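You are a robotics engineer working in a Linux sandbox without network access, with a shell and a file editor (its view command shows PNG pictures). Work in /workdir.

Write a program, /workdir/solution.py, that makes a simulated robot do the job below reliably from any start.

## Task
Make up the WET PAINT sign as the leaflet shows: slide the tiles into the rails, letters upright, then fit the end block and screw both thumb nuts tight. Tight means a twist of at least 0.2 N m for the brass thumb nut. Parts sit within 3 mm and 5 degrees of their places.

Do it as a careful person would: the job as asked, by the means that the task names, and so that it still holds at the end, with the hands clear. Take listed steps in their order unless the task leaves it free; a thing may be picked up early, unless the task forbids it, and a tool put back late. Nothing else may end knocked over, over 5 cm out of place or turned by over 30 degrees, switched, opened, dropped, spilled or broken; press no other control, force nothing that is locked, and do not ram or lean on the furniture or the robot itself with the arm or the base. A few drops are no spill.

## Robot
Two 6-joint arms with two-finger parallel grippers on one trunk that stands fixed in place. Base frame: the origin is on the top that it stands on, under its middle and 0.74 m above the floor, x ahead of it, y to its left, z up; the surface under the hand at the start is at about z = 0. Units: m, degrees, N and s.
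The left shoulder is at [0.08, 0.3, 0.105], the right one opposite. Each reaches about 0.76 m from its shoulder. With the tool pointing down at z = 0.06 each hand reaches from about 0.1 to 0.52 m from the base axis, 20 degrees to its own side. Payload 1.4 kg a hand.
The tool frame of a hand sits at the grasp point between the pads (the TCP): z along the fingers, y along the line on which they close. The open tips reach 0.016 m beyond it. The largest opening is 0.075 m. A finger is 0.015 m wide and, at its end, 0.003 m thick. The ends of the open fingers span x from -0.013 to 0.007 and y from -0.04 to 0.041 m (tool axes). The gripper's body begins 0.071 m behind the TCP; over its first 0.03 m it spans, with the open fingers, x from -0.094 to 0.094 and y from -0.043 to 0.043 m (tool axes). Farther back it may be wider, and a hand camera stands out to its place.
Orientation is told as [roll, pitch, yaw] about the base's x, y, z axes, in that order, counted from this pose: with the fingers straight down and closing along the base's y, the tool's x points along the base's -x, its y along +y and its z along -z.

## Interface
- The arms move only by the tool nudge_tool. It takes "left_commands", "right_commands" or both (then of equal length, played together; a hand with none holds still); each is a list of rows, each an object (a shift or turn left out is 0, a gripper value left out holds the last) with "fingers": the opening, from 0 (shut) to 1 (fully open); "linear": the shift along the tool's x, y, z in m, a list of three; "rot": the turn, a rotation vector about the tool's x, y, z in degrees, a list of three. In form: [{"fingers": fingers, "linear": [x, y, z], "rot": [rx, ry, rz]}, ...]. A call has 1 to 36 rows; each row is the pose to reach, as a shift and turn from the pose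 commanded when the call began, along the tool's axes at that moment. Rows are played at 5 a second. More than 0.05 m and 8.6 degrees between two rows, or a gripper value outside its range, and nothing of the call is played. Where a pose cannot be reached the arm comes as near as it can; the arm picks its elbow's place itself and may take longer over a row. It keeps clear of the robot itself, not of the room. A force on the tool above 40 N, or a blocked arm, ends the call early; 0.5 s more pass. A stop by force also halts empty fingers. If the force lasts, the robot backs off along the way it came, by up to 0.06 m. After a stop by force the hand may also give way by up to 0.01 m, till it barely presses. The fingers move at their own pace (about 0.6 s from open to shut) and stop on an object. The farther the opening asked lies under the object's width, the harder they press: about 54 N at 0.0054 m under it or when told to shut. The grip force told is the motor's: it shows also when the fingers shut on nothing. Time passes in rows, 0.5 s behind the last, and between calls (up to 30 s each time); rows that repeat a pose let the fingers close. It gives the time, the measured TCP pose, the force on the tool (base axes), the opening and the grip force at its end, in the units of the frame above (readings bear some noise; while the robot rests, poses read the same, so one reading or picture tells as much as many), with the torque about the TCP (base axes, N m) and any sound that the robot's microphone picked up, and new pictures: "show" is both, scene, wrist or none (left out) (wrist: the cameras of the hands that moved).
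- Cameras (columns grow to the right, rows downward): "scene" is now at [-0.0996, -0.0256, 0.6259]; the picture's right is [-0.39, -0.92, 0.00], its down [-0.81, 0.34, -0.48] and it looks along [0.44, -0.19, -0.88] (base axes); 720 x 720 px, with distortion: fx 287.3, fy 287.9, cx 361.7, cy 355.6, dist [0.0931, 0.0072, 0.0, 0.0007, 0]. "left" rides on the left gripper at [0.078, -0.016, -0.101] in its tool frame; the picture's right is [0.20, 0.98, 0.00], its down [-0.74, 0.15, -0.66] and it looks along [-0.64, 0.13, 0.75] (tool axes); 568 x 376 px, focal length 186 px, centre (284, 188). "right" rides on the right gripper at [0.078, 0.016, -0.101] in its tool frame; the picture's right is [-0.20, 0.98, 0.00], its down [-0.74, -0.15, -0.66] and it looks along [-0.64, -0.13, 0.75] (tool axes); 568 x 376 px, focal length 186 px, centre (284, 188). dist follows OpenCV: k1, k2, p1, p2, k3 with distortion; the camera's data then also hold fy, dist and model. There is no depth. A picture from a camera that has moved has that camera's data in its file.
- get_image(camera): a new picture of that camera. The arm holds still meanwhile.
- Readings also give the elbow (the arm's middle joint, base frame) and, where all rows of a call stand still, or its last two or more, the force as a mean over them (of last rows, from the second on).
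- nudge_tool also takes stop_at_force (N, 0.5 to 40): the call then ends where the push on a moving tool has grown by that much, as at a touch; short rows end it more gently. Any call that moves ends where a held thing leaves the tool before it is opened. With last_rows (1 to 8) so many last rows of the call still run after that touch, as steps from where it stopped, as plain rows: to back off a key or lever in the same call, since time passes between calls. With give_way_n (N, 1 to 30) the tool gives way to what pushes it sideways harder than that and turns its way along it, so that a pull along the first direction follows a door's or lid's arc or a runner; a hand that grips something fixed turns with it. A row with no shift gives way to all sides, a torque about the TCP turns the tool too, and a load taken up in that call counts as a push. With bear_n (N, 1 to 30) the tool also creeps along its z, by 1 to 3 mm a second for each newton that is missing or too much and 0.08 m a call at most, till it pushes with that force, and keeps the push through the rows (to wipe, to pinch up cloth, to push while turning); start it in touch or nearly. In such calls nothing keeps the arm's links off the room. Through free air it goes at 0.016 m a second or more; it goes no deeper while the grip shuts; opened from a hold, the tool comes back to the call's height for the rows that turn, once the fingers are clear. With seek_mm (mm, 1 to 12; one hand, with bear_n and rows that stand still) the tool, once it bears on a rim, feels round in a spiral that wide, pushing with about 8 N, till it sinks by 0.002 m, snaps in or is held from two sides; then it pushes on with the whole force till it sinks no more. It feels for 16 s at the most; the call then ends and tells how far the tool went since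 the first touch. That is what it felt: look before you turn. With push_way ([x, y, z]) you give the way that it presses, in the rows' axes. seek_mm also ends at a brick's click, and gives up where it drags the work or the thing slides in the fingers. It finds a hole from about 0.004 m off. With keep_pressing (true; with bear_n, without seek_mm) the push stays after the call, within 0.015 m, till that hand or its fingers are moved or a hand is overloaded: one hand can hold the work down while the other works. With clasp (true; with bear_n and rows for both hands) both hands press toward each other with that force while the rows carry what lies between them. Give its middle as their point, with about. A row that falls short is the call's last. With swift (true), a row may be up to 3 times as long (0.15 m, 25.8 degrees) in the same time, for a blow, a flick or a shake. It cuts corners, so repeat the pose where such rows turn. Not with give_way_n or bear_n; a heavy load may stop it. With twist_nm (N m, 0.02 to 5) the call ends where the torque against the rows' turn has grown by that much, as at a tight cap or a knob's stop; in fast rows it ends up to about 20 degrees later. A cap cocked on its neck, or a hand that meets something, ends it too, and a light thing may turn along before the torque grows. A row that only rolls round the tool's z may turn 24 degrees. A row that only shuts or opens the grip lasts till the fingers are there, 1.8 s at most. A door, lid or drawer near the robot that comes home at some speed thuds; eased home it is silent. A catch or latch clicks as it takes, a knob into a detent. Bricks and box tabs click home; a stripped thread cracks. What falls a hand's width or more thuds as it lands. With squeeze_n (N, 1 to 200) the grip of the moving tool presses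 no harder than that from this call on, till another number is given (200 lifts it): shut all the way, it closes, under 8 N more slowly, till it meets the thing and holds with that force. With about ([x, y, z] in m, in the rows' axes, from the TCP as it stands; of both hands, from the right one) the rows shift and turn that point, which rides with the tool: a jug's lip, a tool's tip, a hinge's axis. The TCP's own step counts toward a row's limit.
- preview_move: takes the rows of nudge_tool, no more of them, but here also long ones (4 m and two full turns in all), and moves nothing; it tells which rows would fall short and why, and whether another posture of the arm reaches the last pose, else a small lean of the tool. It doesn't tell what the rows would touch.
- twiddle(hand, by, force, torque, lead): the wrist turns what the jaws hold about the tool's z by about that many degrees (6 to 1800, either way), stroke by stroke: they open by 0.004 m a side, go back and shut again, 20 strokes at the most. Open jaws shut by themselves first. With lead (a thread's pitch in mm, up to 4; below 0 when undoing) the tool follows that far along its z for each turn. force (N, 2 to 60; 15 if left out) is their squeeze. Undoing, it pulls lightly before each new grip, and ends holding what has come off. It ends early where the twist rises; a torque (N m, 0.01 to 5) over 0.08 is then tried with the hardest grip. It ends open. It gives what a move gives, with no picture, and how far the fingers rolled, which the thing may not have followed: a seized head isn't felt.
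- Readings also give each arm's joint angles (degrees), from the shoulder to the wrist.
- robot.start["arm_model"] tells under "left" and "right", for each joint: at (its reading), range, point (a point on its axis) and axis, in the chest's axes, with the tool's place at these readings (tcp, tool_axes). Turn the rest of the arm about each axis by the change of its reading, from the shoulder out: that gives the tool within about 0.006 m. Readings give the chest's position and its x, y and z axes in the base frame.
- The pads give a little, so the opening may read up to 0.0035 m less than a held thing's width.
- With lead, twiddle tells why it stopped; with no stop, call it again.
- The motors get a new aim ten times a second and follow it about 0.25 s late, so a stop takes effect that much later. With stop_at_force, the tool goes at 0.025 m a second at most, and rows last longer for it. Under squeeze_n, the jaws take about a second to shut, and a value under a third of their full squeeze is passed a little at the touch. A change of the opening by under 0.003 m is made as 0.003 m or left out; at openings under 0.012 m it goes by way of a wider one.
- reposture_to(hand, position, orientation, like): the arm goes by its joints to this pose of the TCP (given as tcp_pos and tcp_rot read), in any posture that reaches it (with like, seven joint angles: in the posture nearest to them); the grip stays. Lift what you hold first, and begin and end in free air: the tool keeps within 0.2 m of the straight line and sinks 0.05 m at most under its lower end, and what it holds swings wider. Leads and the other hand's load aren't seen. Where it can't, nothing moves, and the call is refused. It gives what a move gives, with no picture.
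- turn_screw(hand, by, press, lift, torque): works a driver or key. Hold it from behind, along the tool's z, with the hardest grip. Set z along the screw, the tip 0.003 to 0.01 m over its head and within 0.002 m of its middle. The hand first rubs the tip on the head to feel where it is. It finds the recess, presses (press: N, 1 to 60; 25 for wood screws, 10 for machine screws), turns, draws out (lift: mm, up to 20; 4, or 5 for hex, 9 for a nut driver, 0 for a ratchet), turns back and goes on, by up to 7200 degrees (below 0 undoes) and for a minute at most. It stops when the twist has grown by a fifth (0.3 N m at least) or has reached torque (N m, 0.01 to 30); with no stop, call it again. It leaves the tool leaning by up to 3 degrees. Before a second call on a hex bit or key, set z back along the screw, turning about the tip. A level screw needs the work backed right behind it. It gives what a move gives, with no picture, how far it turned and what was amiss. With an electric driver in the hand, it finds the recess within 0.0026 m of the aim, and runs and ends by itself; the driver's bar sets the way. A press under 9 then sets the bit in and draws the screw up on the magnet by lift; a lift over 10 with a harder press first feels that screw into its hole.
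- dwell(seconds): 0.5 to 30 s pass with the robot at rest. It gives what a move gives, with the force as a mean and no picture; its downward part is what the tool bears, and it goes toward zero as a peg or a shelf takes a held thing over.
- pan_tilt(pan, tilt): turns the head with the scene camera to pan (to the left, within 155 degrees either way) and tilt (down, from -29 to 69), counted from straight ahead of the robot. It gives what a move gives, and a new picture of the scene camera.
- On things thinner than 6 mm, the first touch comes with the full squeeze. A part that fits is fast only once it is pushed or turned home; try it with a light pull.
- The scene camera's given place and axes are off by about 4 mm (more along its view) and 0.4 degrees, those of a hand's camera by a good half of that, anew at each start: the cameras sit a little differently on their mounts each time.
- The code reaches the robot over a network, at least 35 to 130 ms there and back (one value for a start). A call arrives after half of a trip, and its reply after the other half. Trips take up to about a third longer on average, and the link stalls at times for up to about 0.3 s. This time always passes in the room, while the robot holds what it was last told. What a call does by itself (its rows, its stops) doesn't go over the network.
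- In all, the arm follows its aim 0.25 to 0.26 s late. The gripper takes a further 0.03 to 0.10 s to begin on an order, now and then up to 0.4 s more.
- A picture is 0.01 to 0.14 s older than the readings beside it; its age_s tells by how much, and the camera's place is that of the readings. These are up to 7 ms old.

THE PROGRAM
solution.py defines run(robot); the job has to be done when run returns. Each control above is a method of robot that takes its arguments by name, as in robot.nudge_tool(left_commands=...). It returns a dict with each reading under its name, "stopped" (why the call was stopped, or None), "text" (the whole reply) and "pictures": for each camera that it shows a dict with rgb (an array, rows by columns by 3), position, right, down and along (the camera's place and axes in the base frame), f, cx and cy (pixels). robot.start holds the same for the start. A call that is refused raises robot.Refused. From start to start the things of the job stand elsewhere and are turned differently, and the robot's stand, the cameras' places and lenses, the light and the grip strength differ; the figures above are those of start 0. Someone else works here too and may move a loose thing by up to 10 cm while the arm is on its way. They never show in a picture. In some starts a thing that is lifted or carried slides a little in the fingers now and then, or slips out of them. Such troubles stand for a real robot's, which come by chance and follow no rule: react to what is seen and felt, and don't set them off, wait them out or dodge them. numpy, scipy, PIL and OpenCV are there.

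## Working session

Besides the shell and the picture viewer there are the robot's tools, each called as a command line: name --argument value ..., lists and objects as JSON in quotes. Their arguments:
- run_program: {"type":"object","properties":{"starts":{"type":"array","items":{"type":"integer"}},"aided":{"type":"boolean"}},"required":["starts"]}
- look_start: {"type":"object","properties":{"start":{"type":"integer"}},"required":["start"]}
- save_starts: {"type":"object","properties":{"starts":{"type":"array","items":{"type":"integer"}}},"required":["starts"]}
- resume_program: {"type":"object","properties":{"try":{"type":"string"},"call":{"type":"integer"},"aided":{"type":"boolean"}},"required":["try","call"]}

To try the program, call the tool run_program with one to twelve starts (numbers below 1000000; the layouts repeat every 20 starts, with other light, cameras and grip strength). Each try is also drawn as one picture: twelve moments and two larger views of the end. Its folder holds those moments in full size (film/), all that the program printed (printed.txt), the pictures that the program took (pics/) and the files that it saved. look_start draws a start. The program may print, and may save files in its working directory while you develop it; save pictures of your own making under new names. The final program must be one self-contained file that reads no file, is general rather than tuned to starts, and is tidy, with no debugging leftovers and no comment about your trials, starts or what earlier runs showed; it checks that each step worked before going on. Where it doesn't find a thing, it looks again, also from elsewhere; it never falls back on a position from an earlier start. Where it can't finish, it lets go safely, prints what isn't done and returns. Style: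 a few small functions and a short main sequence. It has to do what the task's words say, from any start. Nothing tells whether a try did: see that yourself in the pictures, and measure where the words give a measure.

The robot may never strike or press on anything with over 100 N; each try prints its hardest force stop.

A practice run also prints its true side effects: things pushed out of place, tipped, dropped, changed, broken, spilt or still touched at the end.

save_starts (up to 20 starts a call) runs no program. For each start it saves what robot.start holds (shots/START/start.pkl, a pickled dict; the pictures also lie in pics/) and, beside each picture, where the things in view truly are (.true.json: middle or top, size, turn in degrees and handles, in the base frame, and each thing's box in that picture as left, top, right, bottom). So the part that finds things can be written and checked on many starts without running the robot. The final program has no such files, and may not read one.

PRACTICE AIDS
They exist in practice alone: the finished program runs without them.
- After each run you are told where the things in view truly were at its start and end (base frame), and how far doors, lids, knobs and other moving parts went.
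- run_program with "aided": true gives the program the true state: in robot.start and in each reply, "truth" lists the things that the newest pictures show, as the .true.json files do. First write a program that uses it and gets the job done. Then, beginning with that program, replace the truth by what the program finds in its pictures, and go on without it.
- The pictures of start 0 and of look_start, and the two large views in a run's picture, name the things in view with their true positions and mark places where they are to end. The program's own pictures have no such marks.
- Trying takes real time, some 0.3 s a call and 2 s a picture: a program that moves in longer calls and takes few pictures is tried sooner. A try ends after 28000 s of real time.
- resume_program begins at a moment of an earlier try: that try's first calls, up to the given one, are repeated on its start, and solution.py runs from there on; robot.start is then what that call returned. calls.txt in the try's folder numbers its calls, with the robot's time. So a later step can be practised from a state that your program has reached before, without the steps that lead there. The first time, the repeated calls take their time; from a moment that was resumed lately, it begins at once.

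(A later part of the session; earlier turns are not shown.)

```bash
cd /workdir && sed -n 420,800p solution.py
```

```text
def plan_of(shape, cell, margin):
    """How a shape looks from above, as features."""
    half = np.round((shape.size[:2] / 2 + margin) / cell).astype(int)
    fine = np.zeros((*(4 * (2 * half[::-1] + 1)), 3), np.float32)
    fine[:] = (COLOURS[TABLE] + COLOURS[TRAY]) / 2
    for outline, _, _, top, _ in sorted(shape.prisms, key=lambda prism: prism[2]):
        corners = (np.array(outline) * MM / cell + half) * 4 + 1.5
        cv2.fillPoly(fine, [corners.round().astype(np.int32)], COLOURS[top].tolist())
    coarse = cv2.resize(fine, None, fx=0.25, fy=0.25, interpolation=cv2.INTER_AREA)
    return features(cv2.GaussianBlur(coarse, (0, 0), 0.6))


def best_match(view, kind, centre, radius, shape=None):
    """Score and pose where a thing of this kind fits best about a centre; brass glints, so its light counts less."""
    shape, weights = shape or SHAPES[kind], np.float32([0.4 if kind == "nut" else 1, 1, 1])
    cell, height = max(2 * MM, shape.size.max() / 70), {"block": 6, "nut": 9, "board": 17}.get(kind, 12) * MM
    plan = plan_of(shape, cell, 0 if kind in GLYPHS else 7 * MM)
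    steps, half = int(radius / cell), np.array(plan.shape[1::-1]) // 2
    grid = np.dstack(np.meshgrid(*[np.arange(-steps - h, steps + h + 1) * cell for h in half], [height]))
    grain = np.random.default_rng(0).normal(0, 0.02, grid.shape).astype(np.float32)
    found = []
    for yaw in np.arange(0, SYMMETRY.get(kind, 360), 5) - 180:
        chart = sample(view.feat, view.project(apply(frame(centre, yaw), grid))) + grain
        _, score, _, at = cv2.minMaxLoc(cv2.matchTemplate(chart * weights, plan * weights, cv2.TM_CCOEFF_NORMED))
        found.append((score, frame(centre, yaw) @ frame((*(np.array(at) - steps) * cell, 0))))
    return max(found, key=lambda match: match[0])


def like(old, pose, kind):
    """The pose, or its look-alike for a symmetric part that is turned most like the old one."""
    turn = yaw_of(old) - yaw_of(pose)
    return pose @ frame(yaw=turn - wrap(turn, SYMMETRY.get(kind, 360)))


def patches(view, material, smallest, longest, hidden=()):
    """Patches of a material's colour within the arms' range, off the hidden things: middle, size (mm), turn."""
    grid = np.dstack(np.meshgrid(np.arange(-50, 600, 2), np.arange(-800, 750, 2), [13])) * MM
    px = view.project(grid)
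    chart, shown = sample(view.feat, px), view.inside(px)
    grey = shown & (norm(chart[..., 1:], axis=-1) < 0.2)
    light, redder, yellower = np.moveaxis(chart - (np.median(chart[grey], axis=0) if grey.any() else 0), -1, 0)
    mask = shown & {RED: redder - yellower > 0.3,
                    FACE: (light > 0.1) & (abs(redder) < 0.1) & (abs(yellower) < 0.12),
                    BRASS: (yellower > 0.45) & (redder < 0.3),
                    BROWN: (redder > 0.13) & (abs(yellower - 0.2) < 0.22) & (light < -0.08),
                    TRAY: (yellower > 0.14) & (redder < 0.28) & (light > -0.15)}[material]
    for thing in hidden:
        mask &= (abs(apply(inv(thing.pose), grid)) > thing.shape.size / 2 + 10 * MM)[..., :2].any(-1)
    count, labels, stats, _ = cv2.connectedComponentsWithStats(mask.astype(np.uint8))
    boxes = [cv2.minAreaRect((grid[labels == k][:, :2] / MM).astype(np.float32))
             for k in range(1, count) if stats[k, cv2.CC_STAT_AREA] * 4 > smallest]
    return [(np.r_[middle, 0] * MM, size, turn) for middle, size, turn in boxes if max(size) < longest]


def trays_in(view, board, earlier):
    """The trays, each where it suits the picture better: at its patch of colour, or where it was before."""
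    trays = earlier + [Thing("tray", frame(middle, turn + 90 * (size[0] > size[1])))
                       for middle, size, turn in patches(view, TRAY, 15000, 320, [board]) if min(size) > 190]
    for tray in trays:
        tray.doubt = level(5, 3)
        fit(view, [tray], [tray], independent(EXACT, tray.doubt), (4, 3))
    trays.sort(key=lambda tray: -view.support([tray], [tray]))
    return [tray for k, tray in enumerate(trays) if all(apart(tray, better) > 0.2 for better in trays[:k])]


def tiles_in(view):
    """The tiles that show, each red patch given the letter that suits it best among those of the sign."""
    letters = ROWS[0][0] + ROWS[1][0]
    tried = [{letter: best_match(view, letter, middle, 8 * MM) for letter in GLYPHS}
             for middle, _, _ in patches(view, RED, 140, 64)]
    scores = np.array([[spot[letter][0] for letter in letters] for spot in tried]).reshape(-1, len(letters))
    return [Thing(letters[k], tried[i][letters[k]][1]) for i, k in zip(*linear_sum_assignment(scores, maximize=True))
            if scores[i, k] > max(0.6, scores[i].max() - 0.06)]


def parts_in(view, board):
    """The tiles, block and nuts that show, as if they lay on the table; a tile face down is a "back"."""
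    parts, screwed_block = tiles_in(view), Thing("block", board.pose @ frame((-STUD_X * MM, 0, 0)))
    for kind, count, least, found in (("nut", 2, 0.66, patches(view, BRASS, 120, 70, [screwed_block])),
                                      ("back", 1, 0.52, patches(view, FACE, 1300, 80, parts)),
                                      ("block", 1, 0.55, patches(view, BROWN, 4000, 230, [board]))):
        tried = sorted((best_match(view, kind, middle, 22 * MM) for middle, _, _ in found), key=lambda m: -m[0])
        parts += [Thing(kind, pose) for score, pose in tried[:count] if score > least]
    return parts


class Bench:
    """What is known to be on the table.

    Parts go from loose to fitted (on the board, still movable) to fixed (one body with the board).
    """

    def __init__(self):
        self.board, self.trays, self.loose, self.fitted, self.fixed = Thing("board"), [], [], [], []

    @property
    def things(self):
        return [self.board] + self.fitted + self.trays + self.loose

    def seat(self, x, y, z):
        """The pose of a part at this place on the board (mm)."""
        return self.board.pose @ frame(np.array([x, y, z]) * MM)

    def place_of(self, thing):
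        """Where on the board a thing is (mm), and how it is turned against it."""
        T = inv(self.board.pose) @ thing.pose
        return *(T[:3, 3] / MM), yaw_of(T)

    def mount(self, part):
        self.loose.remove(part)
        self.fitted.append(part)

    def fix(self, parts):
        self.board.shape = joined(self.board, parts)
        self.fixed += [(part.kind, inv(self.board.pose) @ part.pose) for part in parts]
        self.loose = [part for part in self.loose if part not in parts]
        self.fitted = [part for part in self.fitted if part not in parts]

    def survey(self, view):
        """Finds everything anew in a picture of the whole table; parts that it does not show stay as they were."""
        score, pose = best_match(view, "board", (0.3, 0, 0), 0.4, joined(self.board, self.fitted))
        if score < 0.5:
            raise Trouble("the board is not to be seen")
        shift = pose @ inv(self.board.pose)
        for thing in [self.board] + self.fitted:
            thing.pose, thing.doubt = shift @ thing.pose, level(5, 3)
        earlier = [part for part in self.loose if part.pose[2, 3] < 30 * MM and part.kind != "back"]
        self.loose, self.trays = [], trays_in(view, self.board, self.trays)
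        self.add_seen(view)
        flat = [thing for thing in self.things if thing.doubt[2] < MM]
        fit(view, flat, self.things, independent(EXACT, *[thing.doubt for thing in flat]), (3, 2, 2))
        for old in earlier:
            old.doubt = np.maximum(old.doubt, level(5, 3))
            for part in self.loose:
                if part.kind == old.kind and apart(part, old) < 30 * MM:
                    part.pose = like(old.pose, part.pose, part.kind)
        self.add(earlier)

    def add_seen(self, view):
        parts = parts_in(view, self.board)
        for part in parts:
            self.lay(part, view.pose[:3, 3])
        self.add(parts)

    def add(self, parts):
        """Adds those of the parts that are not known yet."""
        known = self.loose + self.fitted + [Thing(kind, self.board.pose @ place) for kind, place in self.fixed]
        kinds = [thing.kind for thing in known]
        for part in parts:
            gaps = {thing: apart(thing, part) for thing in known if thing.kind == part.kind}
            if min(gaps.values(), default=np.inf) < 1.3 * part.shape.size[0]:
                known.remove(min(gaps, key=gaps.get))
            elif kinds.count(part.kind) < STOCK.count(part.kind):
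                self.loose.append(part)
                kinds.append(part.kind)

    def lay(self, part, eye):
        """Moves a part along the line of sight, from the table onto what lies under it."""
        sky = part.pose[:3, 3] + (0, 0, 1)
        bodies = [(thing.pose, thing.shape.solids) for thing in [self.board] + self.trays]
        heights = 1 - np.minimum(cast(sky, apply(part.pose, part.foot(0.8, 13)), bodies)[1], 1)
        part.pose = frame((eye - part.pose[:3, 3]) * np.median(heights) / eye[2]) @ part.pose
        if heights.max() > 6 * MM:
            part.doubt = spread(6, 5, 8, 4)


# ---------------------------------------------------------------- the arms

DOWN = np.diag([-1.0, 1, -1, 1])
JOINTS = [0, 1, 3, 4, 5, 6]
FULL_OPENING, FINGER_TIP, CARRY_HEIGHT = 75 * MM, 16 * MM, 70 * MM
SHOULDER_OUT, UPPER_ARM, FOREARM, WRIST_LINK, FOREARM_SET = 0.02, 0.264, 0.2523, 0.0741, np.radians(13.74)
POSTS = np.array([(0.1, 0.3), (0, 0), (0.1, -0.3)])
WRIST_IN_TOOL, LEAST_ELBOW = np.array([-0.044, 0, -0.1663, 1]), np.radians(29)


def hand_solids(tool_in_camera, opening):
    """What the gripper may hide from its own camera."""
    parts = [[(x, y, z) for x in (-40, 22) for y in (-48, 48) for z in (-69, -170)]]
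    for side in (-1, 1):
        rings = (((-7, 9.5), (-1, 3), 18), ((-15, 10), (-1, 5), 9), ((-64, 14), (-1, 27), -70))
        parts.append([(x, side * (opening / 2 / MM + y), z) for xs, ys, z in rings for x in xs for y in ys])
    return [(hull_planes(apply(tool_in_camera, np.array(part) * MM)), HAND, HAND) for part in parts]


class Linkage:
    """The geometry of one arm, and the errors of its readings as its camera has measured them.

    The errors are the offsets of the six joints, a twist of the arm's foot and a twist of its flange.
    rest is what they leave unexplained at the place of the last picture.
    """

    def __init__(self, start, hand):
        model, chest = start["arm_model"][hand], np.array(start["chest position"])
        self.hand, self.inward = hand, 1 if hand == "right" else -1
        self.zero, self.limits = np.radians(model["at"])[JOINTS], np.radians(model["range"])[JOINTS]
        self.limits[2, 0] = LEAST_ELBOW
        self.points, self.axes = np.array(model["point"])[JOINTS] + chest, np.array(model["axis"])[JOINTS]
        self.axes /= norm(self.axes, axis=1, keepdims=True)
        self.tool = frame(np.array(model["tcp"]) + chest)
        self.tool[:3, :3] = rotation(model["tool_axes"])
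        self.base = self.points[0, :2]
        self.forget()

    def forget(self):
        """Drops what has been measured; returns the covariance of the errors, which are least in the arm's middle."""
        self.errors, self.rest, self.rest_at = np.zeros(18), np.zeros(6), np.zeros(3)
        mix = np.eye(18)
        mix[6:9] -= self.slopes(self.posture(self.around(0, 0.31, 0.1)), np.eye(4))[:3]
        mix[6:9, 6:9] = np.eye(3)
        offsets = np.radians([0.8, 1.2, 1.2, 4, 2, 2])
        return mix @ independent(offsets, spread(4, 4, 1, 0.4), spread(1.5, 1.5, 0.6, 0.6)) @ mix.T

    def correct(self, change):
        self.errors = self.errors + change

    def forward(self, joints):
        """Tool pose and Jacobian at these joint angles."""
        T, points, axes = np.eye(4), np.zeros((6, 3)), np.zeros((6, 3))
        for k, R in enumerate(Rotation.from_rotvec(self.axes * (joints - self.zero)[:, None]).as_matrix()):
            points[k], axes[k] = apply(T, self.points[k]), T[:3, :3] @ self.axes[k]
            T[:3, 3], T[:3, :3] = points[k] - T[:3, :3] @ R @ self.points[k], T[:3, :3] @ R
        T = T @ self.tool
        return T, np.vstack([np.cross(axes, T[:3, 3] - points).T, axes.T])

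    def posture(self, T):
        """Rough joint angles for any array of tool poses; the elbow stays straight where they are too far."""
        x, y, z = np.moveaxis(T[..., :3, :] @ WRIST_IN_TOOL - (*self.base, self.points[1, 2]), -1, 0)
        swing = np.arctan2(y, x)
        cos, sin = np.cos(swing)[..., None], np.sin(swing)[..., None]
        ahead, aside = cos * T[..., 0, :3] + sin * T[..., 1, :3], cos * T[..., 1, :3] - sin * T[..., 0, :3]
        dip = np.arctan2(-T[..., 2, 2], ahead[..., 2])
        out, up = np.hypot(x, y) - SHOULDER_OUT - WRIST_LINK * np.cos(dip), z + WRIST_LINK * np.sin(dip)
        stretch = (out ** 2 + up ** 2 - UPPER_ARM ** 2 - FOREARM ** 2) / (2 * UPPER_ARM * FOREARM)
        bend = np.arccos(np.clip(stretch, -1, 1))
        upper = np.arctan2(up, out) + np.arctan2(FOREARM * np.sin(bend), UPPER_ARM + FOREARM * np.cos(bend))
        tip, roll = np.arcsin(aside[..., 2]), np.arctan2(aside[..., 0], aside[..., 1])
        return np.stack([self.inward * swing, np.pi / 2 - upper, bend + FOREARM_SET, dip + upper - bend - FOREARM_SET,
                         np.pi / 2 - self.inward * tip, self.inward * roll], -1)

    def inverse(self, T):
        """Exact joint angles for one tool pose."""
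        joints = self.posture(T)
        for _ in range(4):
            there, J = self.forward(joints)
            joints = joints + np.linalg.solve(J.T @ J + 1e-6 * np.eye(6), J.T @ twist_between(there, T))
            joints[2] = max(joints[2], FOREARM_SET + 0.1)
        return joints

    def ends(self, errors):
        """The errors of foot and flange as poses."""
        foot = frame((*self.base, 0))
        return nudged(foot, errors[6:12]) @ inv(foot), nudged(np.eye(4), errors[12:])

    def modelled(self, joints, errors):
        foot, flange = self.ends(errors)
        return foot @ self.forward(joints + errors[:6])[0] @ flange

    def slopes(self, joints, mount):
        """How the errors twist something that rides on the tool."""
        T, *others = (self.modelled(joints, self.errors + step) @ mount for step in 1e-6 * np.eye(19, 18, -1))
        return np.array([twist_between(T, other) for other in others]).T / 1e-6

    def rest_near(self, T):
        return self.rest * np.exp(-(norm(T[:3, 3] - self.rest_at) / 0.2) ** 2)

    def truly(self, joints):
        """The true pose of the tool where the motors read these angles."""
        T = self.modelled(joints, self.errors)
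        return nudged(T, self.rest_near(T))

    def solve(self, T):
        """The angles that the motors read where the tool truly is at T."""
        foot, flange = self.ends(self.errors)
        return self.inverse(inv(foot) @ nudged(T, -self.rest_near(T)) @ inv(flange)) - self.errors[:6]

    def angles(self, T):
        """The same, roughly, for any array of true poses."""
        foot, flange = self.ends(self.errors)
        return self.posture(inv(foot) @ T @ inv(flange)) - self.errors[:6]

    def room(self, T):
        """Degrees left to the nearest end of a joint at these true poses."""
        joints = self.angles(T)
        return np.degrees(np.minimum(joints - self.limits[:, 0], self.limits[:, 1] - joints).min(-1))

    def strain(self, T):
        """How hard true poses are for the arm: 0 in easy reach, infinite out of it."""
        room, near_mast = self.room(T), np.maximum(np.degrees(self.angles(T)[..., 0]) - 60, 0)
        near_foot = np.maximum(0.18 - norm(T[..., :2, 3] - self.base, axis=-1), 0)
        cost = (np.maximum(14 - room, 0) / 4) ** 2 + (near_mast / 10) ** 2 + (near_foot / 0.04) ** 2
        return np.where(room > 2.5, cost, np.inf)

    def leaned(self, T):
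        """T, or T leaned about the finger tips as far as the arm's reach asks."""
        swing = self.inward * self.posture(T)[0]
        for lean in np.radians(np.arange(0, 50, 2)):
            turned = nudged(T, lean * np.array([0, 0, 0, np.sin(swing), -np.cos(swing), 0]))
            turned[:3, 3] += FINGER_TIP * (T[:3, 2] - turned[:3, 2])
            if self.room(turned) > 2:
                return turned
        return T

    def around(self, swing, radius, height, roll=0):
        """An upright tool pose, with the wrist at this radius from the arm's base, swung toward the mast."""
        wrist = frame((*self.base, height), self.inward * swing) @ frame((radius, 0, 0), roll) @ DOWN
        return self.leaned(wrist @ frame((-WRIST_IN_TOOL[0], 0, 0)))

    def gate(self, T):
        """A pose near T from which the hand can swing and roll clear of the mast and of its own shoulder."""
        swing, radius = np.degrees(self.posture(T)[0]), norm((T @ WRIST_IN_TOOL)[:2] - self.base)
        now, clear = (frame((*self.base, 0), self.inward * angle) for angle in (swing, min(swing, 55)))
        return self.leaned(clear @ frame((max(0.25 - radius, 0), 0, 0)) @ inv(now) @ T)


class Arm(Linkage):
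    """One arm, moved in true poses. held is the part in its hand, grip the tool's pose in that part's frame."""

    def __init__(self, robot, hand):
        super().__init__(robot.start, hand)
        self.robot, self.parked, self.barred = robot, False, False
        self.held = self.grip = self.came_from = None
        self.take(robot.start)
        self.aim, self.lens, self.lens_support = self.read, np.eye(4), 0

    def take(self, reply):
        """Notes a reply's readings."""
        roll, pitch, yaw = reply[self.hand + "_tcp_rot"]
        self.readings = reply[self.hand + "_joint angles"]
        self.read = frame(reply[self.hand + "_tcp_pos"], yaw, pitch, roll) @ DOWN
        self.opening, self.twist = reply[self.hand + "_grip_width"], reply[self.hand + "_wrist_torque"][2]
        self.joints = self.inverse(self.read)
        self.carry()

    def carry(self):
        self.pose = self.truly(self.joints)
        if self.held:
            self.held.pose = self.pose @ inv(self.grip)

    def seen_at(self, tool):
        """Notes the true pose of the tool that a picture has shown."""
        self.rest, self.rest_at = twist_between(self.modelled(self.joints, self.errors), tool), tool[:3, 3]
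        self.carry()

    def commands(self, aims, opening=None):
        """The rows that lead through these poses; their turn counts on past half a revolution."""
        rows, last = [], np.zeros(3)
        fingers = {} if opening is None else {"fingers": float(min(opening / FULL_OPENING, 1))}
        for aim in aims:
            shift, turn = np.split(twist_between(np.eye(4), inv(self.aim) @ aim), 2)
            last = min(turn, turn * (1 - 2 * np.pi / max(norm(turn), 1e-9)), key=lambda way: norm(way - last))
            rows.append({"linear": shift.tolist(), "rot": np.degrees(last).tolist(), **fingers})
        return {self.hand + "_commands": rows}

    def play(self, aims, opening=None, **options):
        """Commands a list of poses, as read. Tells whether a twist stopped them; any other stop is Trouble."""
        for first in range(0, len(aims), 36):
            part = aims[first:first + 36]
            reply = self.robot.nudge_tool(**self.commands(part, opening), **options)
            self.take(reply)
            self.barred = "out of reach" in reply["text"]
            self.aim = self.read if reply["stopped"] or self.barred else part[-1]
            if self.held and self.opening < self.held.shape.size[0] - 6 * MM:
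                self.held = None
                raise Trouble(f"a part slipped out of the {self.hand} hand")
            if reply["stopped"] and "twist_nm" in options and "torque grew" in reply["stopped"]:
                return True
            if reply["stopped"]:
                raise Trouble(reply["stopped"])
        return False

    def resync(self):
        """Commands the aim once more as a pose in the base frame, since stops shift the pose that rows count from."""
        turns = Rotation.from_matrix((self.aim @ DOWN)[:3, :3]).as_euler("xyz", degrees=True)
        with contextlib.suppress(self.robot.Refused):
            self.take(self.robot.reposture_to(hand=self.hand, position=self.aim[:3, 3].tolist(),
                                              orientation=turns.tolist(), like=self.readings))

    def follow(self, goals, step=30 * MM, turn=5.5, **options):
        """Goes through true poses, the joints turning evenly between them and the height changing evenly too."""
        aims, last = [], self.joints
```

```bash
cd /workdir && sed -n 800,1180p solution.py
```

```text
        aims, last = [], self.joints
        for goal in goals:
            joints = self.solve(goal)
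            way = np.array([self.forward(q)[0] for q in np.linspace(last, joints, 7)])
            steps = np.reshape([twist_between(a, b) for a, b in zip(way, way[1:])], (6, 2, 3))
            count = int(6 * (norm(steps, axis=2) / (step, np.radians(turn))).max()) + 1
            for share in np.arange(1, count + 1) / count:
                aims.append(self.forward(last + (joints - last) * share)[0])
                aims[-1][2, 3] = way[0, 2, 3] + (way[-1, 2, 3] - way[0, 2, 3]) * share
            last = joints
        return self.play(aims, **options)

    def line(self, goal, step=10 * MM, **options):
        """Moves the tool straight to a true pose."""
        twist = twist_between(self.pose, goal)
        count = int(norm(twist[:3]) / step) + 1
        return self.follow([nudged(self.pose, twist * k / count) for k in range(1, count + 1)], **options)

    def rise(self, height):
        """Lifts the hand; where the robot bars that, next to the arm's own foot, it first slides outward."""
        outward = self.read[:2, 3] - self.base
        if norm(outward) < 0.16 and self.short_rows([self.leaned(raised(self.pose, height))]):
            self.line(frame((*outward / norm(outward) * 25 * MM, 4 * MM)) @ self.pose)
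        self.line(self.leaned(raised(self.pose, height)))
        self.resync()

    def settle(self, goal, within, tries=8):
        """Creeps to a true pose against the joints' friction and sag; returns the twist that is left."""
        for _ in range(tries):
            if (abs(twist_between(self.pose, goal)) <= within).all():
                break
            short = twist_between(self.read, self.forward(self.solve(goal))[0])
            lead = twist_between(self.read, self.aim) + 0.9 * short
            self.play([nudged(self.read, np.clip(lead, -spread(7, 6, 2.5, 2.5), spread(7, 16, 2.5, 2.5)))])
        return twist_between(self.pose, goal)

    def arrive(self, goal, within, tries=8, step=10 * MM):
        """Goes straight to a true pose that nothing should bar, and settles there."""
        self.line(goal, step)
        self.settle(goal, within, tries)
        short = self.settle(goal, spread(3, 2.5, 4, 4), 4)
        if norm(short[:2]) > 5 * MM or short[2] < -3 * MM:
            raise Trouble(f"the {self.hand} hand does not get to its place")

    def fingers(self, opening):
        self.play([self.aim], opening)

    def travel(self, goal, **options):
        """Goes over everything on the table to a true pose."""
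        start = self.around(0, 0.25, 0.16) if self.parked else self.pose
        start, end = (self.leaned(raised(T, max(CARRY_HEIGHT - T[2, 3], 0))) for T in (start, goal))
        way = [self.around(-100, 0.25, 0.16)] if self.parked else []
        near = abs(self.posture(start) - self.posture(end)).max() < np.radians(20)
        way += [start] + ([] if near else [self.gate(T) for T in (start, end)]) + [end, goal]
        self.parked = False
        self.follow(way, **options)

    def park(self):
        """Swings out to the side, clear of the other arm and of the scene camera's view."""
        if not self.parked:
            start = self.leaned(raised(self.pose, max(CARRY_HEIGHT - self.pose[2, 3], 0)))
            swing = min(np.degrees(self.joints[0]), 55)
            self.follow([start, self.gate(start), self.around(swing, 0.25, 0.16),
                         self.around(-100, 0.25, 0.16), self.around(-100, 0.31, 0.16)])
            self.fingers(FULL_OPENING)
            self.resync()
            self.parked = True

    def short_rows(self, poses):
        """The numbers of those true poses, taken in turn, that the robot says it would not reach."""
        text = self.robot.preview_move(**self.commands([self.forward(self.solve(T))[0] for T in poses]))["text"]
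        return [int(row) for row in re.findall(r"\d+", text.split("(")[0])]

    def can(self, poses, opening, margin):
        """Whether the robot itself is out of the way at these true poses, even this much nearer to its posts."""
        if abs(self.opening - opening) > 5 * MM:
            self.fingers(opening)
        swings = np.linspace(min(np.degrees(self.joints[0]), 55), min(np.degrees(self.posture(poses[0])[0]), 55), 4)
        way = [self.around(swing, 0.3, 0.1) for swing in swings] + [self.gate(poses[0])]
        tested = [frame((*margin * gap / norm(gap), 0)) @ T
                  for T in poses for gap in sorted(POSTS - T[:2, 3], key=norm)[:2]]
        return all(row <= len(way) for row in self.short_rows(way + tested))

    def find_lens(self, view):
        """Measures from the open fingers how the camera sits against its given place; the clearest picture counts."""
        given, fingers = view.pose, [Thing("fingers", self.read)]
        fit(view, fingers, fingers, independent(spread(2.5, 3, 0.25, 0.25), EXACT), (10, 6, 4, 3, 2, 2))
        support = view.support(fingers, fingers)
        if support > self.lens_support:
            self.lens, self.lens_support = inv(given) @ view.pose, support
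        view.pose = given

    def view(self):
        """A new picture from the hand's camera, placed where the camera is believed to be."""
        view = View(self.robot.get_image(camera=self.hand)["pictures"][self.hand])
        if self.opening > FULL_OPENING - 0.3 * MM:
            self.find_lens(view)
        view.mount, self.rest = inv(self.read) @ view.pose @ self.lens, np.zeros(6)
        self.carry()
        view.pose, view.solids = self.pose @ view.mount, hand_solids(inv(view.mount), self.opening)
        return view


# ---------------------------------------------------------------- learning from the hand cameras

LEAST_SUPPORT = dict.fromkeys(SHAPES, 0.55) | {"board": 0.36, "block": 0.4, "back": 0.4, "blank": 0.3, "nut": 0.45}
JITTER, DRIFT = spread(1.2, 1, 0.25, 0.25), spread(0.3, 0.05, 0.03, 0.15)


def shows(view, thing, things):
    """Whether a thing's outline lies on the picture's edges. The parts on the board count for the edges they hide."""
    riders = [part for part in things if thing.kind == "board" and part.pose[2, 3] > 10 * MM]
    return any(view.support([thing] + more, things) > LEAST_SUPPORT[thing.kind] for more in ([], riders))


def match_view(view, things, wanted, prior, effort):
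    """Fits camera and things to a picture; returns whether the wanted thing (or any) shows, and the covariance."""
    expected = [mover.pose for mover in [view] + things]
    if effort or np.degrees(np.diag(prior)[3:6].max() ** 0.5) > 1:
        line_up(view, things, prior[:6, :6])
    if effort == 2 and wanted and wanted.kind in STOCK:
        score, pose = best_match(view, wanted.kind, wanted.pose[:3, 3], 35 * MM)
        wanted.pose = like(wanted.pose, pose, wanted.kind) if score > 0.55 else wanted.pose
    fit(view, things, things, prior, (8, 5, 3, 2), expected)
    unseen = [thing for thing in things if not shows(view, thing, things)]
    cov = fit(view, things, things, prior, (2,), expected, unseen)
    return (wanted not in unseen if wanted else view.support(things, things) > 0.55), cov


class Belief:
    """A Kalman filter over the errors of both arms and the poses of the things."""

    def __init__(self, arms):
        self.arms, self.cov = arms, block_diag(*[arm.forget() for arm in arms])
        for arm in arms:
            arm.carry()
        self.drop_things()

    def drop_things(self):
        self.rows = {arm: np.arange(18) + 18 * k for k, arm in enumerate(self.arms)}
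        self.cov = self.cov[:36, :36]

    def expect(self, arm, view, things, jitter):
        """How the twists of camera and things hang on the filter's state, and their covariance."""
        for thing in things:
            if thing not in self.rows:
                self.rows[thing], self.cov = np.arange(6) + len(self.cov), np.pad(self.cov, (0, 6))
            self.cov[self.rows[thing], self.rows[thing]] += thing.doubt ** 2
            thing.doubt = DRIFT
        picks = np.eye(len(self.cov))
        camera = arm.slopes(arm.joints, view.mount) @ picks[self.rows[arm]]
        A = np.vstack([camera] + [picks[self.rows[thing]] for thing in things])
        return A, A @ self.cov @ A.T + independent(jitter, np.zeros(6 * len(things)))

    def update(self, A, prior, twists, cov):
        gain = self.cov @ A.T @ inv(prior)
        change = gain @ twists
        self.cov = self.cov - gain @ (prior - cov) @ gain.T
        self.cov = (self.cov + self.cov.T) / 2 + np.diag((0.1 * change) ** 2)
        for owner, rows in self.rows.items():
            owner.correct(change[rows])

    def measure(self, arm, view, things, wanted, effort):
        """Learns from a picture if it shows the wanted thing (or any, with none); effort widens the search."""
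        if wanted and effort:
            wanted.doubt = spread(8, 3, 6, 4) if effort == 2 and wanted.kind in STOCK else level(4 * effort, 2 * effort)
        A, prior = self.expect(arm, view, things, JITTER * (1 + 2 * effort))
        movers = [view] + things
        expected = [mover.pose for mover in movers]
        good, cov = match_view(view, things, wanted, prior, effort)
        tool = view.pose @ inv(view.mount)
        twists = np.concatenate([twist_between(T, mover.pose) for mover, T in zip(movers, expected)])
        for mover, T in zip(movers, expected):
            mover.pose = T
        if good:
            self.update(A, prior, twists, cov)
            view.pose = tool @ view.mount
            arm.seen_at(tool)
        return good


# ---------------------------------------------------------------- choosing hand, grip and way

LEANS = (0, 8, -8, 16, -16, 24, -24, 32, -32)
RELAY_COST, ROBOT_FRONT = 8, 0.115
PLAY = np.array([16, 8, 50]) * MM


def grips_of(turns, above):
    """Tool poses in a part's frame, the finger tips this far (mm) above its foot, and the cost of their lean."""
    choices = list(itertools.product(turns, LEANS))
    grips = [frame((0, 0, above * MM), turn, lean) @ frame((0, 0, FINGER_TIP)) @ DOWN for turn, lean in choices]
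    return np.array(grips), np.array([(lean / 10) ** 2 for _, lean in choices])


def chance(shape, setbacks):
    """Extra costs that make a repeated attempt differ from the one before."""
    return np.random.default_rng(setbacks).random(shape) * 2 * setbacks


def across(grip):
    """Whether a grip closes along the part's x."""
    return abs(grip[..., 0, 1]) > 0.7


def crowding(part, grip, opening, things):
    """The cost of bringing the fingers close to other things, as they come down open and shut on the part."""
    shut, wide_open = part.shape.size[0 if across(grip) else 1] / 2 / MM + 3, opening / 2 / MM
    points = [(x, side * y, z) for z, x0, x1, thick in FINGER_CUTS for x in np.linspace(x0, x1, 3)
              for y in np.linspace(shut, wide_open + thick + 2, 4) for side in (-1, 1)]
    gap = clearance(apply(part.pose @ grip, np.array(points) * MM), [t for t in things if t is not part]).min()
    return max(5 - gap / MM, 0) ** 2 / 2


def strains(arms, sites, grips):
    """The worst strain along each site's poses, by arm, site and grip."""
    return np.array([arm.strain(sites[:, :, None] @ grips).max(1) for arm in arms])


def free_spots(part, things):
    """Places on the bare table between the arms with room for the part and the fingers: from above, then down."""
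    spots = np.array([frame((x, y, 0), yaw) for x in np.arange(0.14, 0.43, 0.02) for y in np.arange(-0.24, 0.25, 0.02)
                      for yaw in range(0, 360, 30)])
    outline = apply(spots, part.foot(1.1, 3) + (0, 0, 2 * MM))
    clear = clearance(outline, [t for t in things if t is not part]).min(1) > 20 * MM
    spots = spots[clear & (outline[..., 0].min(1) > ROBOT_FRONT)]
    return np.stack([raised(spots, 20 * MM), spots], 1)


def easiest(arms, costs, sites, grips, width, source=None, openings=None, margin=6 * MM):
    """The cheapest arm, site and grip that keep clear of the robot itself; the other arm is parked for it.

    The fingers are width apart at the sites. Choices that turn out to be barred there become infinite in costs.
    """
    known, doubts = {}, np.zeros_like(costs)

    def can(arm, poses, opening):
        key = arm.hand, poses.tobytes(), opening
        if key not in known:
            known[key] = arm.can(poses, opening, margin)
        return known[key]

    while np.isfinite(costs.min()) and len(known) < 400:
        a, site, grip = np.unravel_index((costs + doubts).argmin(), costs.shape)
        arms[1 - a].park()
        if source is not None and not can(arms[a], source @ grips[grip], openings[grip]):
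            costs[a, :, grip] = np.inf
        elif not can(arms[a], sites[site] @ grips[grip], width):
            costs[a, site, (grips == grips[grip]).all((1, 2))] = np.inf
            doubts[a, site] += 0.3
        else:
            return arms[a], site, grip
        doubts[a] += 0.3
    raise Trouble("no hand reaches the place")


def plan_move(arms, things, part, places, setbacks):
    """Arm, grip and opening that take a part to one of the places, or to a spot from which a hand can.

    Also returns the index of that place or the pose of that spot. After setbacks the choice varies.
    """
    turns = {"nut": range(0, 360, 30), "block": (90, 270)}.get(part.kind, range(0, 360, 90))
    grips, leans = grips_of(turns, 5.5 if part.kind in ("nut", "block") else 4.5)
    width, fitting = part.shape.size[0], across(grips) | (part.kind == "nut")
    source = np.array([raised(part.pose, 15 * MM), part.pose])
    take = strains(arms, source[None], grips) + leans + np.where(fitting, 0, 5)
    sites, put = places, strains(arms, places, grips) + np.where(fitting, leans, np.inf)
    if setbacks or (take + put).min() > 2:
        finisher, place, last = easiest(arms, put, places, grips, width)
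        spots, k = free_spots(part, things), arms.index(finisher)
        there = strains(arms, spots, grips)
        onward = there[k, :, last, None] + put[k, place, last] + leans[last] + RELAY_COST
        sites, put = [*places, *spots], np.concatenate([put, there + leans + onward], 1)
    openings = np.minimum(np.where(fitting, *part.shape.size[:2])[:, None] + PLAY, FULL_OPENING).ravel()
    grips, costs = grips.repeat(len(PLAY), 0), (take + put).repeat(len(PLAY), 2)
    costs += [crowding(part, *choice, things) + k % len(PLAY) for k, choice in enumerate(zip(grips, openings))]
    costs += chance((2, 1, len(grips)), setbacks) + chance((len(sites), 1), setbacks) / 3
    arm, site, grip = easiest(arms, costs, sites, grips, width, source, openings, (6 - setbacks) * MM)
    return arm, grips[grip], openings[grip], (site if site < len(places) else sites[site][1])


# ---------------------------------------------------------------- seeing and handling

MEETING = (0.3, 0, 0.22)


class Hands:
    """Looks for parts, picks them up and passes them on."""

    def __init__(self, robot):
        self.robot, self.bench = robot, Bench()
        self.arms = [Arm(robot, "left"), Arm(robot, "right")]
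        self.belief, self.setbacks = Belief(self.arms), 0
        self.mishaps = Trouble, robot.Refused, ValueError

    def survey(self):
        for arm in self.arms:
            arm.park()
        reply = self.robot.pan_tilt(pan=(0, -20, 20)[self.setbacks % 3], tilt=62)
        self.bench.survey(View(reply["pictures"]["scene"]))
        self.belief.drop_things()

    def calibrate(self):
        """Finds everything, and learns the errors of both arms afresh from a few views of the board."""
        self.belief = Belief(self.arms)
        self.survey()
        for arm in self.arms:
            x, y = self.bench.board.pose[:2, 3] - arm.base
            swing = min(arm.inward * np.degrees(np.arctan2(y, x)), 45) - 3 * self.setbacks
            for less, radius, height, roll in ((0, 0.25, 0.11, 0), (5, 0.36, 0.09, -45), (40, 0.28, 0.1, 70)):
                arm.travel(arm.around(swing - less, radius, height, arm.inward * roll), opening=FULL_OPENING)
                self.look(arm, None if less else self.bench.board)
            arm.park()

    def other(self, arm):
        return self.arms[1 - self.arms.index(arm)]

    def loose(self, kind):
        return [part for part in self.bench.loose if part.kind == kind]

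    def find(self, kind):
        """The loose part of this kind that is nearest to the board's open end; searches the table if none is known."""
        sweeps = list(itertools.product(self.arms[::-1], ((0, -90), (-40, 90), (-40, -90), (30, 90), (0, 0))))
        while not self.loose(kind):
            if not sweeps:
                raise Trouble(f"no {kind} part is to be found")
            arm, (swing, roll) = sweeps.pop(0)
            if kind in GLYPHS and self.loose("back"):
                self.turn_over(*self.loose("back"))
                self.survey()
            else:
                self.other(arm).park()
                arm.travel(arm.around(swing - 9 * self.setbacks, 0.25, 0.15, roll), opening=FULL_OPENING)
                self.bench.add_seen(self.look(arm))
        return min(self.loose(kind), key=lambda part: norm(part.pose[:3, 3] - self.bench.seat(STUD_X, 0, 0)[:3, 3]))

    def look(self, arm, wanted=None):
        """Measures the hand, what it holds and the things round it against each other; wanted has to show."""
        view = arm.view()
        near = [thing for thing in self.bench.things if thing is wanted or thing is not arm.held
                and apart(thing, view) < 0.25 + thing.shape.size.max() / 2]
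        for part in (arm.held, wanted):
            if part and part.kind == "nut":
                view.heed_glare(part)
        if arm.held:
            self.check_grip(arm, view, near)
        if not any(self.belief.measure(arm, view, near, wanted, effort) for effort in range(3)) and wanted:
            if wanted in self.bench.loose:
                self.bench.loose.remove(wanted)
            raise Trouble(f"the {wanted.kind} is not where it was")
        return view

    def check_grip(self, arm, view, scenery):
        """Measures how the held part sits in the fingers; a nut's small outline tells little of its depth."""
        part = arm.held
        share = 0.125 if part.kind == "nut" else 1
        for doubt, reaches in ((2, (5, 3, 2, 2)), (6, (14, 10, 7, 5, 3, 2, 2))):
            arm.carry()
            fit(view, [part], scenery + [part], independent(EXACT, doubt * spread(1, share, share, 1)), reaches)
            if view.support([part], scenery + [part]) > LEAST_SUPPORT[part.kind]:
                arm.grip = inv(part.pose) @ arm.pose
                corners = np.array(list(itertools.product((-0.53, 0.53), (-0.52, 0.52), (0, 1)))) * part.shape.size
                view.solids.append((hull_planes(apply(inv(view.pose) @ part.pose, corners)), HAND, HAND))
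                return
        arm.carry()
        raise Trouble(f"the {part.kind} sits badly in the hand")

    def pick(self, arm, part, grip, opening):
        planned = part.pose
        arm.travel(arm.leaned(raised(part.pose @ grip, 35 * MM)), opening=opening)
        self.look(arm, part)
        if (abs(twist_between(planned, part.pose)) > spread(20, 20, 20, 20)).any():
            raise Trouble(f"the {part.kind} has been moved")
        arm.line(raised(part.pose @ grip, 15 * MM))
        self.look(arm, part)
        arm.arrive(raised(part.pose @ grip, 12 * MM), spread(1.2, 2, 1, 1))
        arm.arrive(part.pose @ grip, spread(1.2, 1, 1, 1), 4, 6 * MM)
        arm.fingers(0)
        if abs(part.shape.size[:2] - arm.opening).min() > 4 * MM:
            raise Trouble(f"the fingers missed the {part.kind}")
        arm.held, arm.grip, arm.came_from = part, inv(part.pose) @ arm.pose, part.pose
```

```bash
cd /workdir && sed -n 1180,1524p solution.py
```

```text
        arm.held, arm.grip, arm.came_from = part, inv(part.pose) @ arm.pose, part.pose
        arm.rise(15 * MM)

    def set_down(self, arm, spot):
        part = arm.held
        arm.travel(arm.leaned(raised(spot @ arm.grip, 20 * MM)))
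        self.look(arm)
        arm.line(raised(spot @ arm.grip, -2 * MM), 4 * MM)
        if part.pose[2, 3] > spot[2, 3] + 6 * MM:
            raise Trouble(f"something is in the way of the {part.kind}")
        part.pose, part.doubt = frame((*part.pose[:2, 3], spot[2, 3]), yaw_of(part.pose)), level(6, 3)
        self.let_go(arm)

    def let_go(self, arm):
        arm.held = None
        arm.fingers(arm.opening + 8 * MM)
        arm.rise(25 * MM)

    def fetch(self, part, places):
        """Gets a part into a hand that can take it to one of the places, given in the board's frame.

        Returns the arm, the grip that was planned and the place.
        """
        for _ in range(3):
            goals = self.bench.board.pose @ places
            arm, grip, opening, goal = plan_move(self.arms, self.bench.things, part, goals, self.setbacks)
            self.pick(arm, part, grip, opening)
            if np.ndim(goal) == 0:
                return arm, grip, places[goal]
            self.set_down(arm, goal)
        raise Trouble(f"the {part.kind} cannot be brought to the board")

    def turn_over(self, back):
        """Passes a tile that lies face down to the other hand in the air, and lays it down face up."""
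        meetings = [[frame(MEETING, roll=roll) @ frame(yaw=turn)] for roll in (-90, 90) for turn in (-90, 90)]
        giver, _, place = self.fetch(back, inv(self.bench.board.pose) @ meetings)
        giver.travel(self.bench.board.pose @ place[0] @ giver.grip)
        taker, tile = self.other(giver), Thing("blank", back.pose @ frame((0, 0, back.shape.size[2]), pitch=180))
        grips, leans = grips_of((0, 180), 0)
        grip = grips[np.argmin(taker.strain(tile.pose @ grips) + leans)]
        spots = free_spots(back, self.bench.things)[:, 1]
        spot = spots[np.argmin(taker.strain(spots @ grip) + norm(spots[:, :3, 3] - MEETING, axis=1))]
        taker.travel(tile.pose @ frame((0, 0, 50 * MM)) @ grip, opening=FULL_OPENING)
        taker.line(tile.pose @ grip)
        taker.settle(tile.pose @ grip, spread(1.5, 1.5, 2, 2))
        taker.held, taker.grip, taker.came_from = tile, grip, spot
        taker.fingers(0)
        giver.held = None
        giver.fingers(FULL_OPENING)
        giver.line(back.pose @ frame((0, 0, 50 * MM)) @ giver.grip)
        giver.park()
        self.set_down(taker, spot)

    def free_hands(self):
        """Puts back what a hand holds and lifts the hands clear."""
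        for arm in self.arms:
            if arm.came_from is None:
                arm.held = None
            if arm.held:
                with contextlib.suppress(*self.mishaps):
                    arm.rise(15 * MM)
                    self.set_down(arm, arm.came_from)
            if arm.held:
                with contextlib.suppress(*self.mishaps):
                    arm.line(raised(arm.pose, arm.came_from[2, 3] - arm.held.pose[2, 3]), 4 * MM)
            if not arm.parked:
                with contextlib.suppress(*self.mishaps):
                    self.let_go(arm)

    def recover(self):
        """Frees the hands and finds everything anew; after several setbacks it also measures the arms again."""
        self.free_hands()
        if self.setbacks == 4:
            self.calibrate()
        else:
            self.survey()

    def persist(self, name, step, *args):
        """Does a step, and after a mishap tries again."""
        for self.setbacks in range(7):
            try:
                if self.setbacks:
                    self.recover()
                return step(*args)
            except self.mishaps as mishap:
                print(f"{name}: {mishap}")
        raise Trouble(name)


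# ---------------------------------------------------------------- the steps of the leaflet

APRON_X, ENTERED_X, FINGER_GAP = 137, 77, 7
PITCH, NUT_CAUGHT, NUT_DOWN = 1.0, STUD_TOP - 6, DECK + BLOCK_HEIGHT
NUT_OPENING, STARTING_TURN = 42 * MM, np.arange(0, 71, 10)
TIGHT, AMPLY_TIGHT = 0.24, 0.33
FEELERS = np.array([(0, 0, 0), (1.7, 0, 0), (-1.7, 0, 0), (0, 1.4, 0), (0, -1.4, 0)]) * MM


def on_board(*places):
    """Poses in the board's frame, from x, y, z (mm) and turn."""
    return np.array([frame(np.array(place[:3]) * MM, *place[3:]) for place in places])


def round_stud(y, height, turns):
    return on_board(*[(STUD_X, y, height, turn) for turn in turns])


def home_x(index):
    return STOP_X + (index + 0.5) * TILE_WIDTH


class SignMaker(Hands):
    def fitted_at(self, y):
        """The movable parts in the rail or on the stud at y."""
        return [part for part in self.bench.fitted if abs(self.bench.place_of(part)[1] - y) < 10]

    def shove_row(self, tiles, y, x):
        """Notes that the last of the tiles in a rail has pushed the others on, and how roughly that is known."""
        for tile in tiles[::-1]:
            x = min(x, self.bench.place_of(tile)[0])
            tile.pose, tile.doubt = self.bench.seat(x, y, DECK), level(4, 2)
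            x -= TILE_WIDTH

    def fit_tile(self, letter, y, index):
        """Slides a tile into its rail, far enough to leave room for the next."""
        tile, row = self.find(letter), self.fitted_at(y)
        end = max(ENTERED_X, home_x(index) + FINGER_GAP)
        x, side, _, turn = self.bench.place_of(tile)
        if abs(side - y) < 5 and abs(wrap(turn, SYMMETRY.get(letter, 360))) < 10 and 0 < x < APRON_X - 5:
            arm = self.push(row + [tile], y, end)
        else:
            way = on_board((APRON_X, y, DECK + 15), (APRON_X, y, DECK), (end, y, DECK))
            arm, grip, _ = self.fetch(tile, way[None])
            self.slide(arm, grip, y, end)
            self.shove_row(row, y, end + 3 - TILE_WIDTH - FINGER_GAP)
            self.shove_row([tile], y, end + 3)
        self.look(arm, tile)
        x, side, _, turn = self.bench.place_of(tile)
        if x > end + 9 or abs(side - y) > 2.5 or abs(turn) > 5:
            raise Trouble("the tile is not in its rail")
        self.bench.mount(tile)

    def slide(self, arm, grip, y, end):
        """Lays the held tile before the rail and slides it in between the loosened fingers."""
        seat = self.bench.seat
        arm.travel(arm.leaned(seat(APRON_X, y, DECK + 30) @ arm.grip))
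        self.look(arm, self.bench.board)
        arm.line(seat(APRON_X, y, DECK + 5) @ arm.grip)
        self.look(arm, self.bench.board)
        short = arm.settle(seat(APRON_X, y, DECK + 0.5) @ arm.grip, spread(0.9, 1, 1, 1))
        if (abs(short) > spread(2.5, 2.5, 4, 4)).any():
            raise Trouble("the tile does not come to lie before its rail")
        arm.held = None
        arm.fingers((TILE_WIDTH + 3.5) * MM)
        arm.line(seat(end, y, DECK + 0.5) @ grip, 6 * MM)
        arm.settle(seat(end, y, DECK + 0.5) @ grip, spread(4, 4, 4, 4), 2)
        arm.rise(25 * MM)

    def push(self, tiles, y, x):
        """Pushes the last of the tiles along its rail to x with shut fingers; returns the arm."""
        start, end = self.bench.place_of(tiles[-1])[0] + TILE_WIDTH / 2 + 14, x + TILE_WIDTH / 2 + 2
        way = on_board((start, y, DECK + 20), (start, y, DECK), (end, y, DECK))
        grips, leans = grips_of((90, 270), 5)
        sites = (self.bench.board.pose @ way)[None]
        costs = strains(self.arms, sites, grips) + leans + [[[arm.parked]] for arm in self.arms]
        arm, _, choice = easiest(self.arms, costs, sites, grips, 0)
        grip = grips[choice]
        arm.travel(self.bench.board.pose @ way[0] @ grip, opening=0)
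        self.look(arm, self.bench.board)
        arm.arrive(self.bench.board.pose @ way[1] @ grip, spread(1.5, 1, 1.5, 1.5), 4)
        arm.line(self.bench.board.pose @ way[2] @ grip, 4 * MM)
        arm.settle(self.bench.board.pose @ way[2] @ grip, spread(1.2, 2, 3, 3), 2)
        arm.line(self.bench.seat(end + 10, y, DECK + 25) @ grip)
        self.shove_row(tiles, y, x)
        return arm

    def pack_row(self, y):
        """Pushes a full row up to the fixed block."""
        row, more = self.fitted_at(y), 1.5
        for _ in range(3):
            arm = self.push(row, y, home_x(len(row) - 1) - more)
            for index, tile in enumerate(row):
                tile.pose = self.bench.seat(home_x(index), y, DECK)
            self.look(arm, row[-1])
            short = self.bench.place_of(row[-1])[0] - home_x(len(row) - 1)
            if short < 1.3:
                break
            more += min(short, 2.5)
        else:
            raise Trouble("the row does not go home")
        for index, tile in enumerate(row):
            tile.pose = self.bench.seat(home_x(index), y, DECK)
        self.bench.fix(row)

    def onto_stud(self, arm, place, aside, within):
        """Centres the held part over the stud tips and lowers it 5 mm onto them.

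        place is in the board's frame; aside shifts it along the tool's axes, to feel for the hole.
        """
        def goal(height):
            return raised(self.bench.board.pose @ place, height * MM) @ arm.grip @ frame(aside)

        arm.travel(arm.leaned(goal(12)))
        self.look(arm, self.bench.board)
        arm.line(goal(3))
        for _ in range(2):
            self.look(arm, self.bench.board)
            arm.settle(goal(1.5), within, 12)
        arm.settle(goal(-5), within, 5)

    def fit_block(self):
        """Lowers the end block over both studs; how far the hand sinks tells that it has gone on."""
        block, heights = self.find("block"), (STUD_TOP, STUD_TOP + 5, DECK)
        places = np.array([on_board(*[(STUD_X, 0, z, turn) for z in heights]) for turn in (0, 180)])
        arm, _, place = self.fetch(block, places)
        for aside in FEELERS:
            self.onto_stud(arm, place[0], 0.6 * aside, spread(0.35, 1, 0.7, 0.2))
            if self.bench.place_of(block)[2] < STUD_TOP - 3:
                break
        else:
            raise Trouble("the block does not go onto the studs")
        arm.arrive(raised(self.bench.board.pose @ place[2], 3 * MM) @ arm.grip, spread(3, 2.5, 4, 4), 2, 3 * MM)
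        self.let_go(arm)
        block.pose, block.doubt = self.bench.board.pose @ place[2], spread(0.5, 2, 1, 0.3)
        self.check_block(arm, block)

    def check_block(self, arm, block):
        """Measures how the block has come to lie; the gap between it and the rails shows as a dark line."""
        bench = self.bench
        bench.board.shape = joined(bench.board, [Thing("shadow", bench.seat(RAIL_END - 0.5, 0, DECK))])
        self.look(arm)
        x, y, z, turn = bench.place_of(block)
        if z > DECK + 3:
            raise Trouble("the block is not down")
        block.pose = bench.seat(x, y, DECK) @ frame(yaw=turn)
        bench.fix([block])

    def fit_nut(self, y):
        """Screws a nut onto a stud till it is tight, and checks that it is down on the block."""
        nut = self.fitted_at(y)[0] if self.fitted_at(y) else self.start_nut(y)
        arm = self.tighten(nut, y)
        nut.pose, nut.doubt = self.bench.seat(STUD_X, y, NUT_DOWN), spread(0.5, 2, 0.05, 0.05)
        self.look(arm, nut)
        if self.bench.place_of(nut)[2] > NUT_DOWN + 2.5:
            raise Trouble("the nut is tight but not down")
        self.bench.fix([nut])

    def start_nut(self, y):
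        """Sets a nut on its stud and turns it till the thread catches."""
        nut = self.find("nut")
        places = np.array([round_stud(y, STUD_TOP + 3, turn - STARTING_TURN) for turn in range(0, 360, 30)])
        arm, _, place = self.fetch(nut, places)
        turns, origin = yaw_of(place[0]) - STARTING_TURN, arm.came_from
        for aside in FEELERS:
            self.onto_stud(arm, round_stud(y, STUD_TOP, turns)[0], aside, spread(0.4, 1, 1, 2))
            arm.came_from = None
            arm.follow(self.bench.board.pose @ round_stud(y, STUD_TOP - 8, turns[1:]) @ arm.grip)
            self.look(arm)
            if self.bench.place_of(nut)[2] < STUD_TOP - 3:
                self.bench.mount(nut)
                self.let_go(arm)
                return nut
            arm.follow(self.bench.board.pose @ round_stud(y, STUD_TOP - 2, turns[-2::-1]) @ arm.grip)
            arm.came_from = origin
        raise Trouble("the nut does not catch")

    def plan_strokes(self, y):
        """The arm, the grip and the turns of the longest easy stroke round a stud."""
        arcs = [start - np.linspace(0, span, 13) for span in (198, 160, 120, 80, 50) for start in range(0, 360, 15)]
        ways = [[*round_stud(y, STUD_TOP + 10, arc[:1]), *round_stud(y, NUT_CAUGHT - 3, arc)] for arc in arcs]
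        sites = self.bench.board.pose @ np.array(ways)
        grips, leans = grips_of([0], 5.5)
        costs = strains(self.arms, sites, grips) + leans + [[(200 - np.ptp(arc)) / 12] for arc in arcs]
        costs += chance(costs.shape, self.setbacks) + [[[arm.parked]] for arm in self.arms]
        arm, site, grip = easiest(self.arms, costs, sites, grips, NUT_OPENING, margin=(12 - self.setbacks) * MM)
        return arm, grips[grip], arcs[site]

    def tighten(self, nut, y):
        """Turns a nut stroke by stroke, till the wrist has twice felt that it is tight; returns the arm."""
        board, (arm, grip, arc) = self.bench.board, self.plan_strokes(y)
        height, frictions, wrung = np.clip(self.bench.place_of(nut)[2], NUT_DOWN, NUT_CAUGHT), [0.12], []
        arm.travel(board.pose @ round_stud(y, height + 18, arc)[0] @ grip, opening=NUT_OPENING)
        for _ in range(int(3600 / np.ptp(arc))):
            nut.pose, nut.doubt = self.bench.seat(STUD_X, y, height), spread(0.5, 1, 0.05, 0.05)
            self.look(arm, board)
            if self.turn_nut(arm, nut, board.pose @ round_stud(y, height, arc) @ grip):
                wrung.append(self.wring(arm, np.median(frictions)))
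            else:
                frictions.append(arm.twist)
            if sum(twist > np.median(frictions) + TIGHT for twist in wrung) >= 2:
                self.let_go(arm)
                return arm
            turned = wrap(arc[0] - yaw_of(inv(board.pose) @ arm.pose @ inv(grip)) - 100) + 100
            height = max(height - PITCH * turned / 360, NUT_DOWN)
            arm.fingers(NUT_OPENING)
            passed = arc[arc[0] - arc <= max(turned, 0) + 10]
            arm.follow(board.pose @ round_stud(y, height, passed[::-1]) @ grip, turn=6)
        raise Trouble("the nut does not get tight")

    def turn_nut(self, arm, nut, way):
        """Grips the nut and turns it along the way; tells whether it resisted before the end."""
        arm.arrive(way[0], spread(1.2, 1.2, 1.5, 3), 4)
        arm.fingers(0)
        if abs(arm.opening - nut.shape.size[0]) > 4 * MM:
            self.bench.fitted.remove(nut)
            raise Trouble("the nut is not on its stud")
        return arm.follow(way[1:], turn=6, twist_nm=0.22)

    def wring(self, arm, friction):
        """Turns on in small steps and returns the highest twist.

        It ends at an ample twist, at a slip once the nut is tight, or before the pads roll off the nut.
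        """
        most, start = 0, arm.pose
        for _ in range(14):
            if arm.barred:
                raise Trouble("the robot itself is in the way of the turn")
            if arm.inward * arm.joints[5] > arm.limits[5, 1] - np.radians(9):
                break
            arm.play([nudged(arm.aim, np.radians([0, 0, 0, 0, 0, -3]))] * 4)
            most = max(most, arm.twist)
            enough = TIGHT if arm.twist < most - 0.12 else AMPLY_TIGHT
            if most > friction + enough or norm(arm.pose[:2, 3] - start[:2, 3]) > 3.3 * MM:
                break
        return most


def run(robot):
    maker = SignMaker(robot)
    try:
        maker.persist("finding the parts", maker.calibrate)
        for word, y in ROWS:
            for index, letter in enumerate(word):
                maker.persist(f"tile {index + 1} of {word}", maker.fit_tile, letter, y, index)
            maker.persist(f"pushing {word} home", maker.pack_row, y)
        maker.persist("the end block", maker.fit_block)
        for y in (STUD_Y, -STUD_Y):
            maker.persist("a thumb nut", maker.fit_nut, y)
        print("The sign is made up.")
    except Trouble as step:
        print(f"Not done: {step} and what follows it.")
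    maker.free_hands()
    for arm in maker.arms:
        with contextlib.suppress(*maker.mishaps):
            arm.park()
```

```bash
cd /workdir && cat build.sh && head -3 src/c_vision.py && head -4 src/d_find.py && sed -i '1i\\n' src/c_vision.py && ./mk.sh && grep -n -B3 "measuring in a picture" solution.py && python3 -m pyflakes solution.py 2>&1 | head; cp solution.py tmp/final_v8.py; grep -n "open(\|debug\|truth" solution.py
```

```text
#!/bin/bash
cd /workdir/src; cat "$@" > ../solution.py
# ---------------------------------------------------------------- measuring in a picture

def features(rgb):
# ---------------------------------------------------------------- finding things

def plan_of(shape, cell, margin):
    """How a shape looks from above, as features."""
1526 solution.py
266-    return gap
267-
268-
269:# ---------------------------------------------------------------- measuring in a picture
python3.13: No module named pyflakes
```

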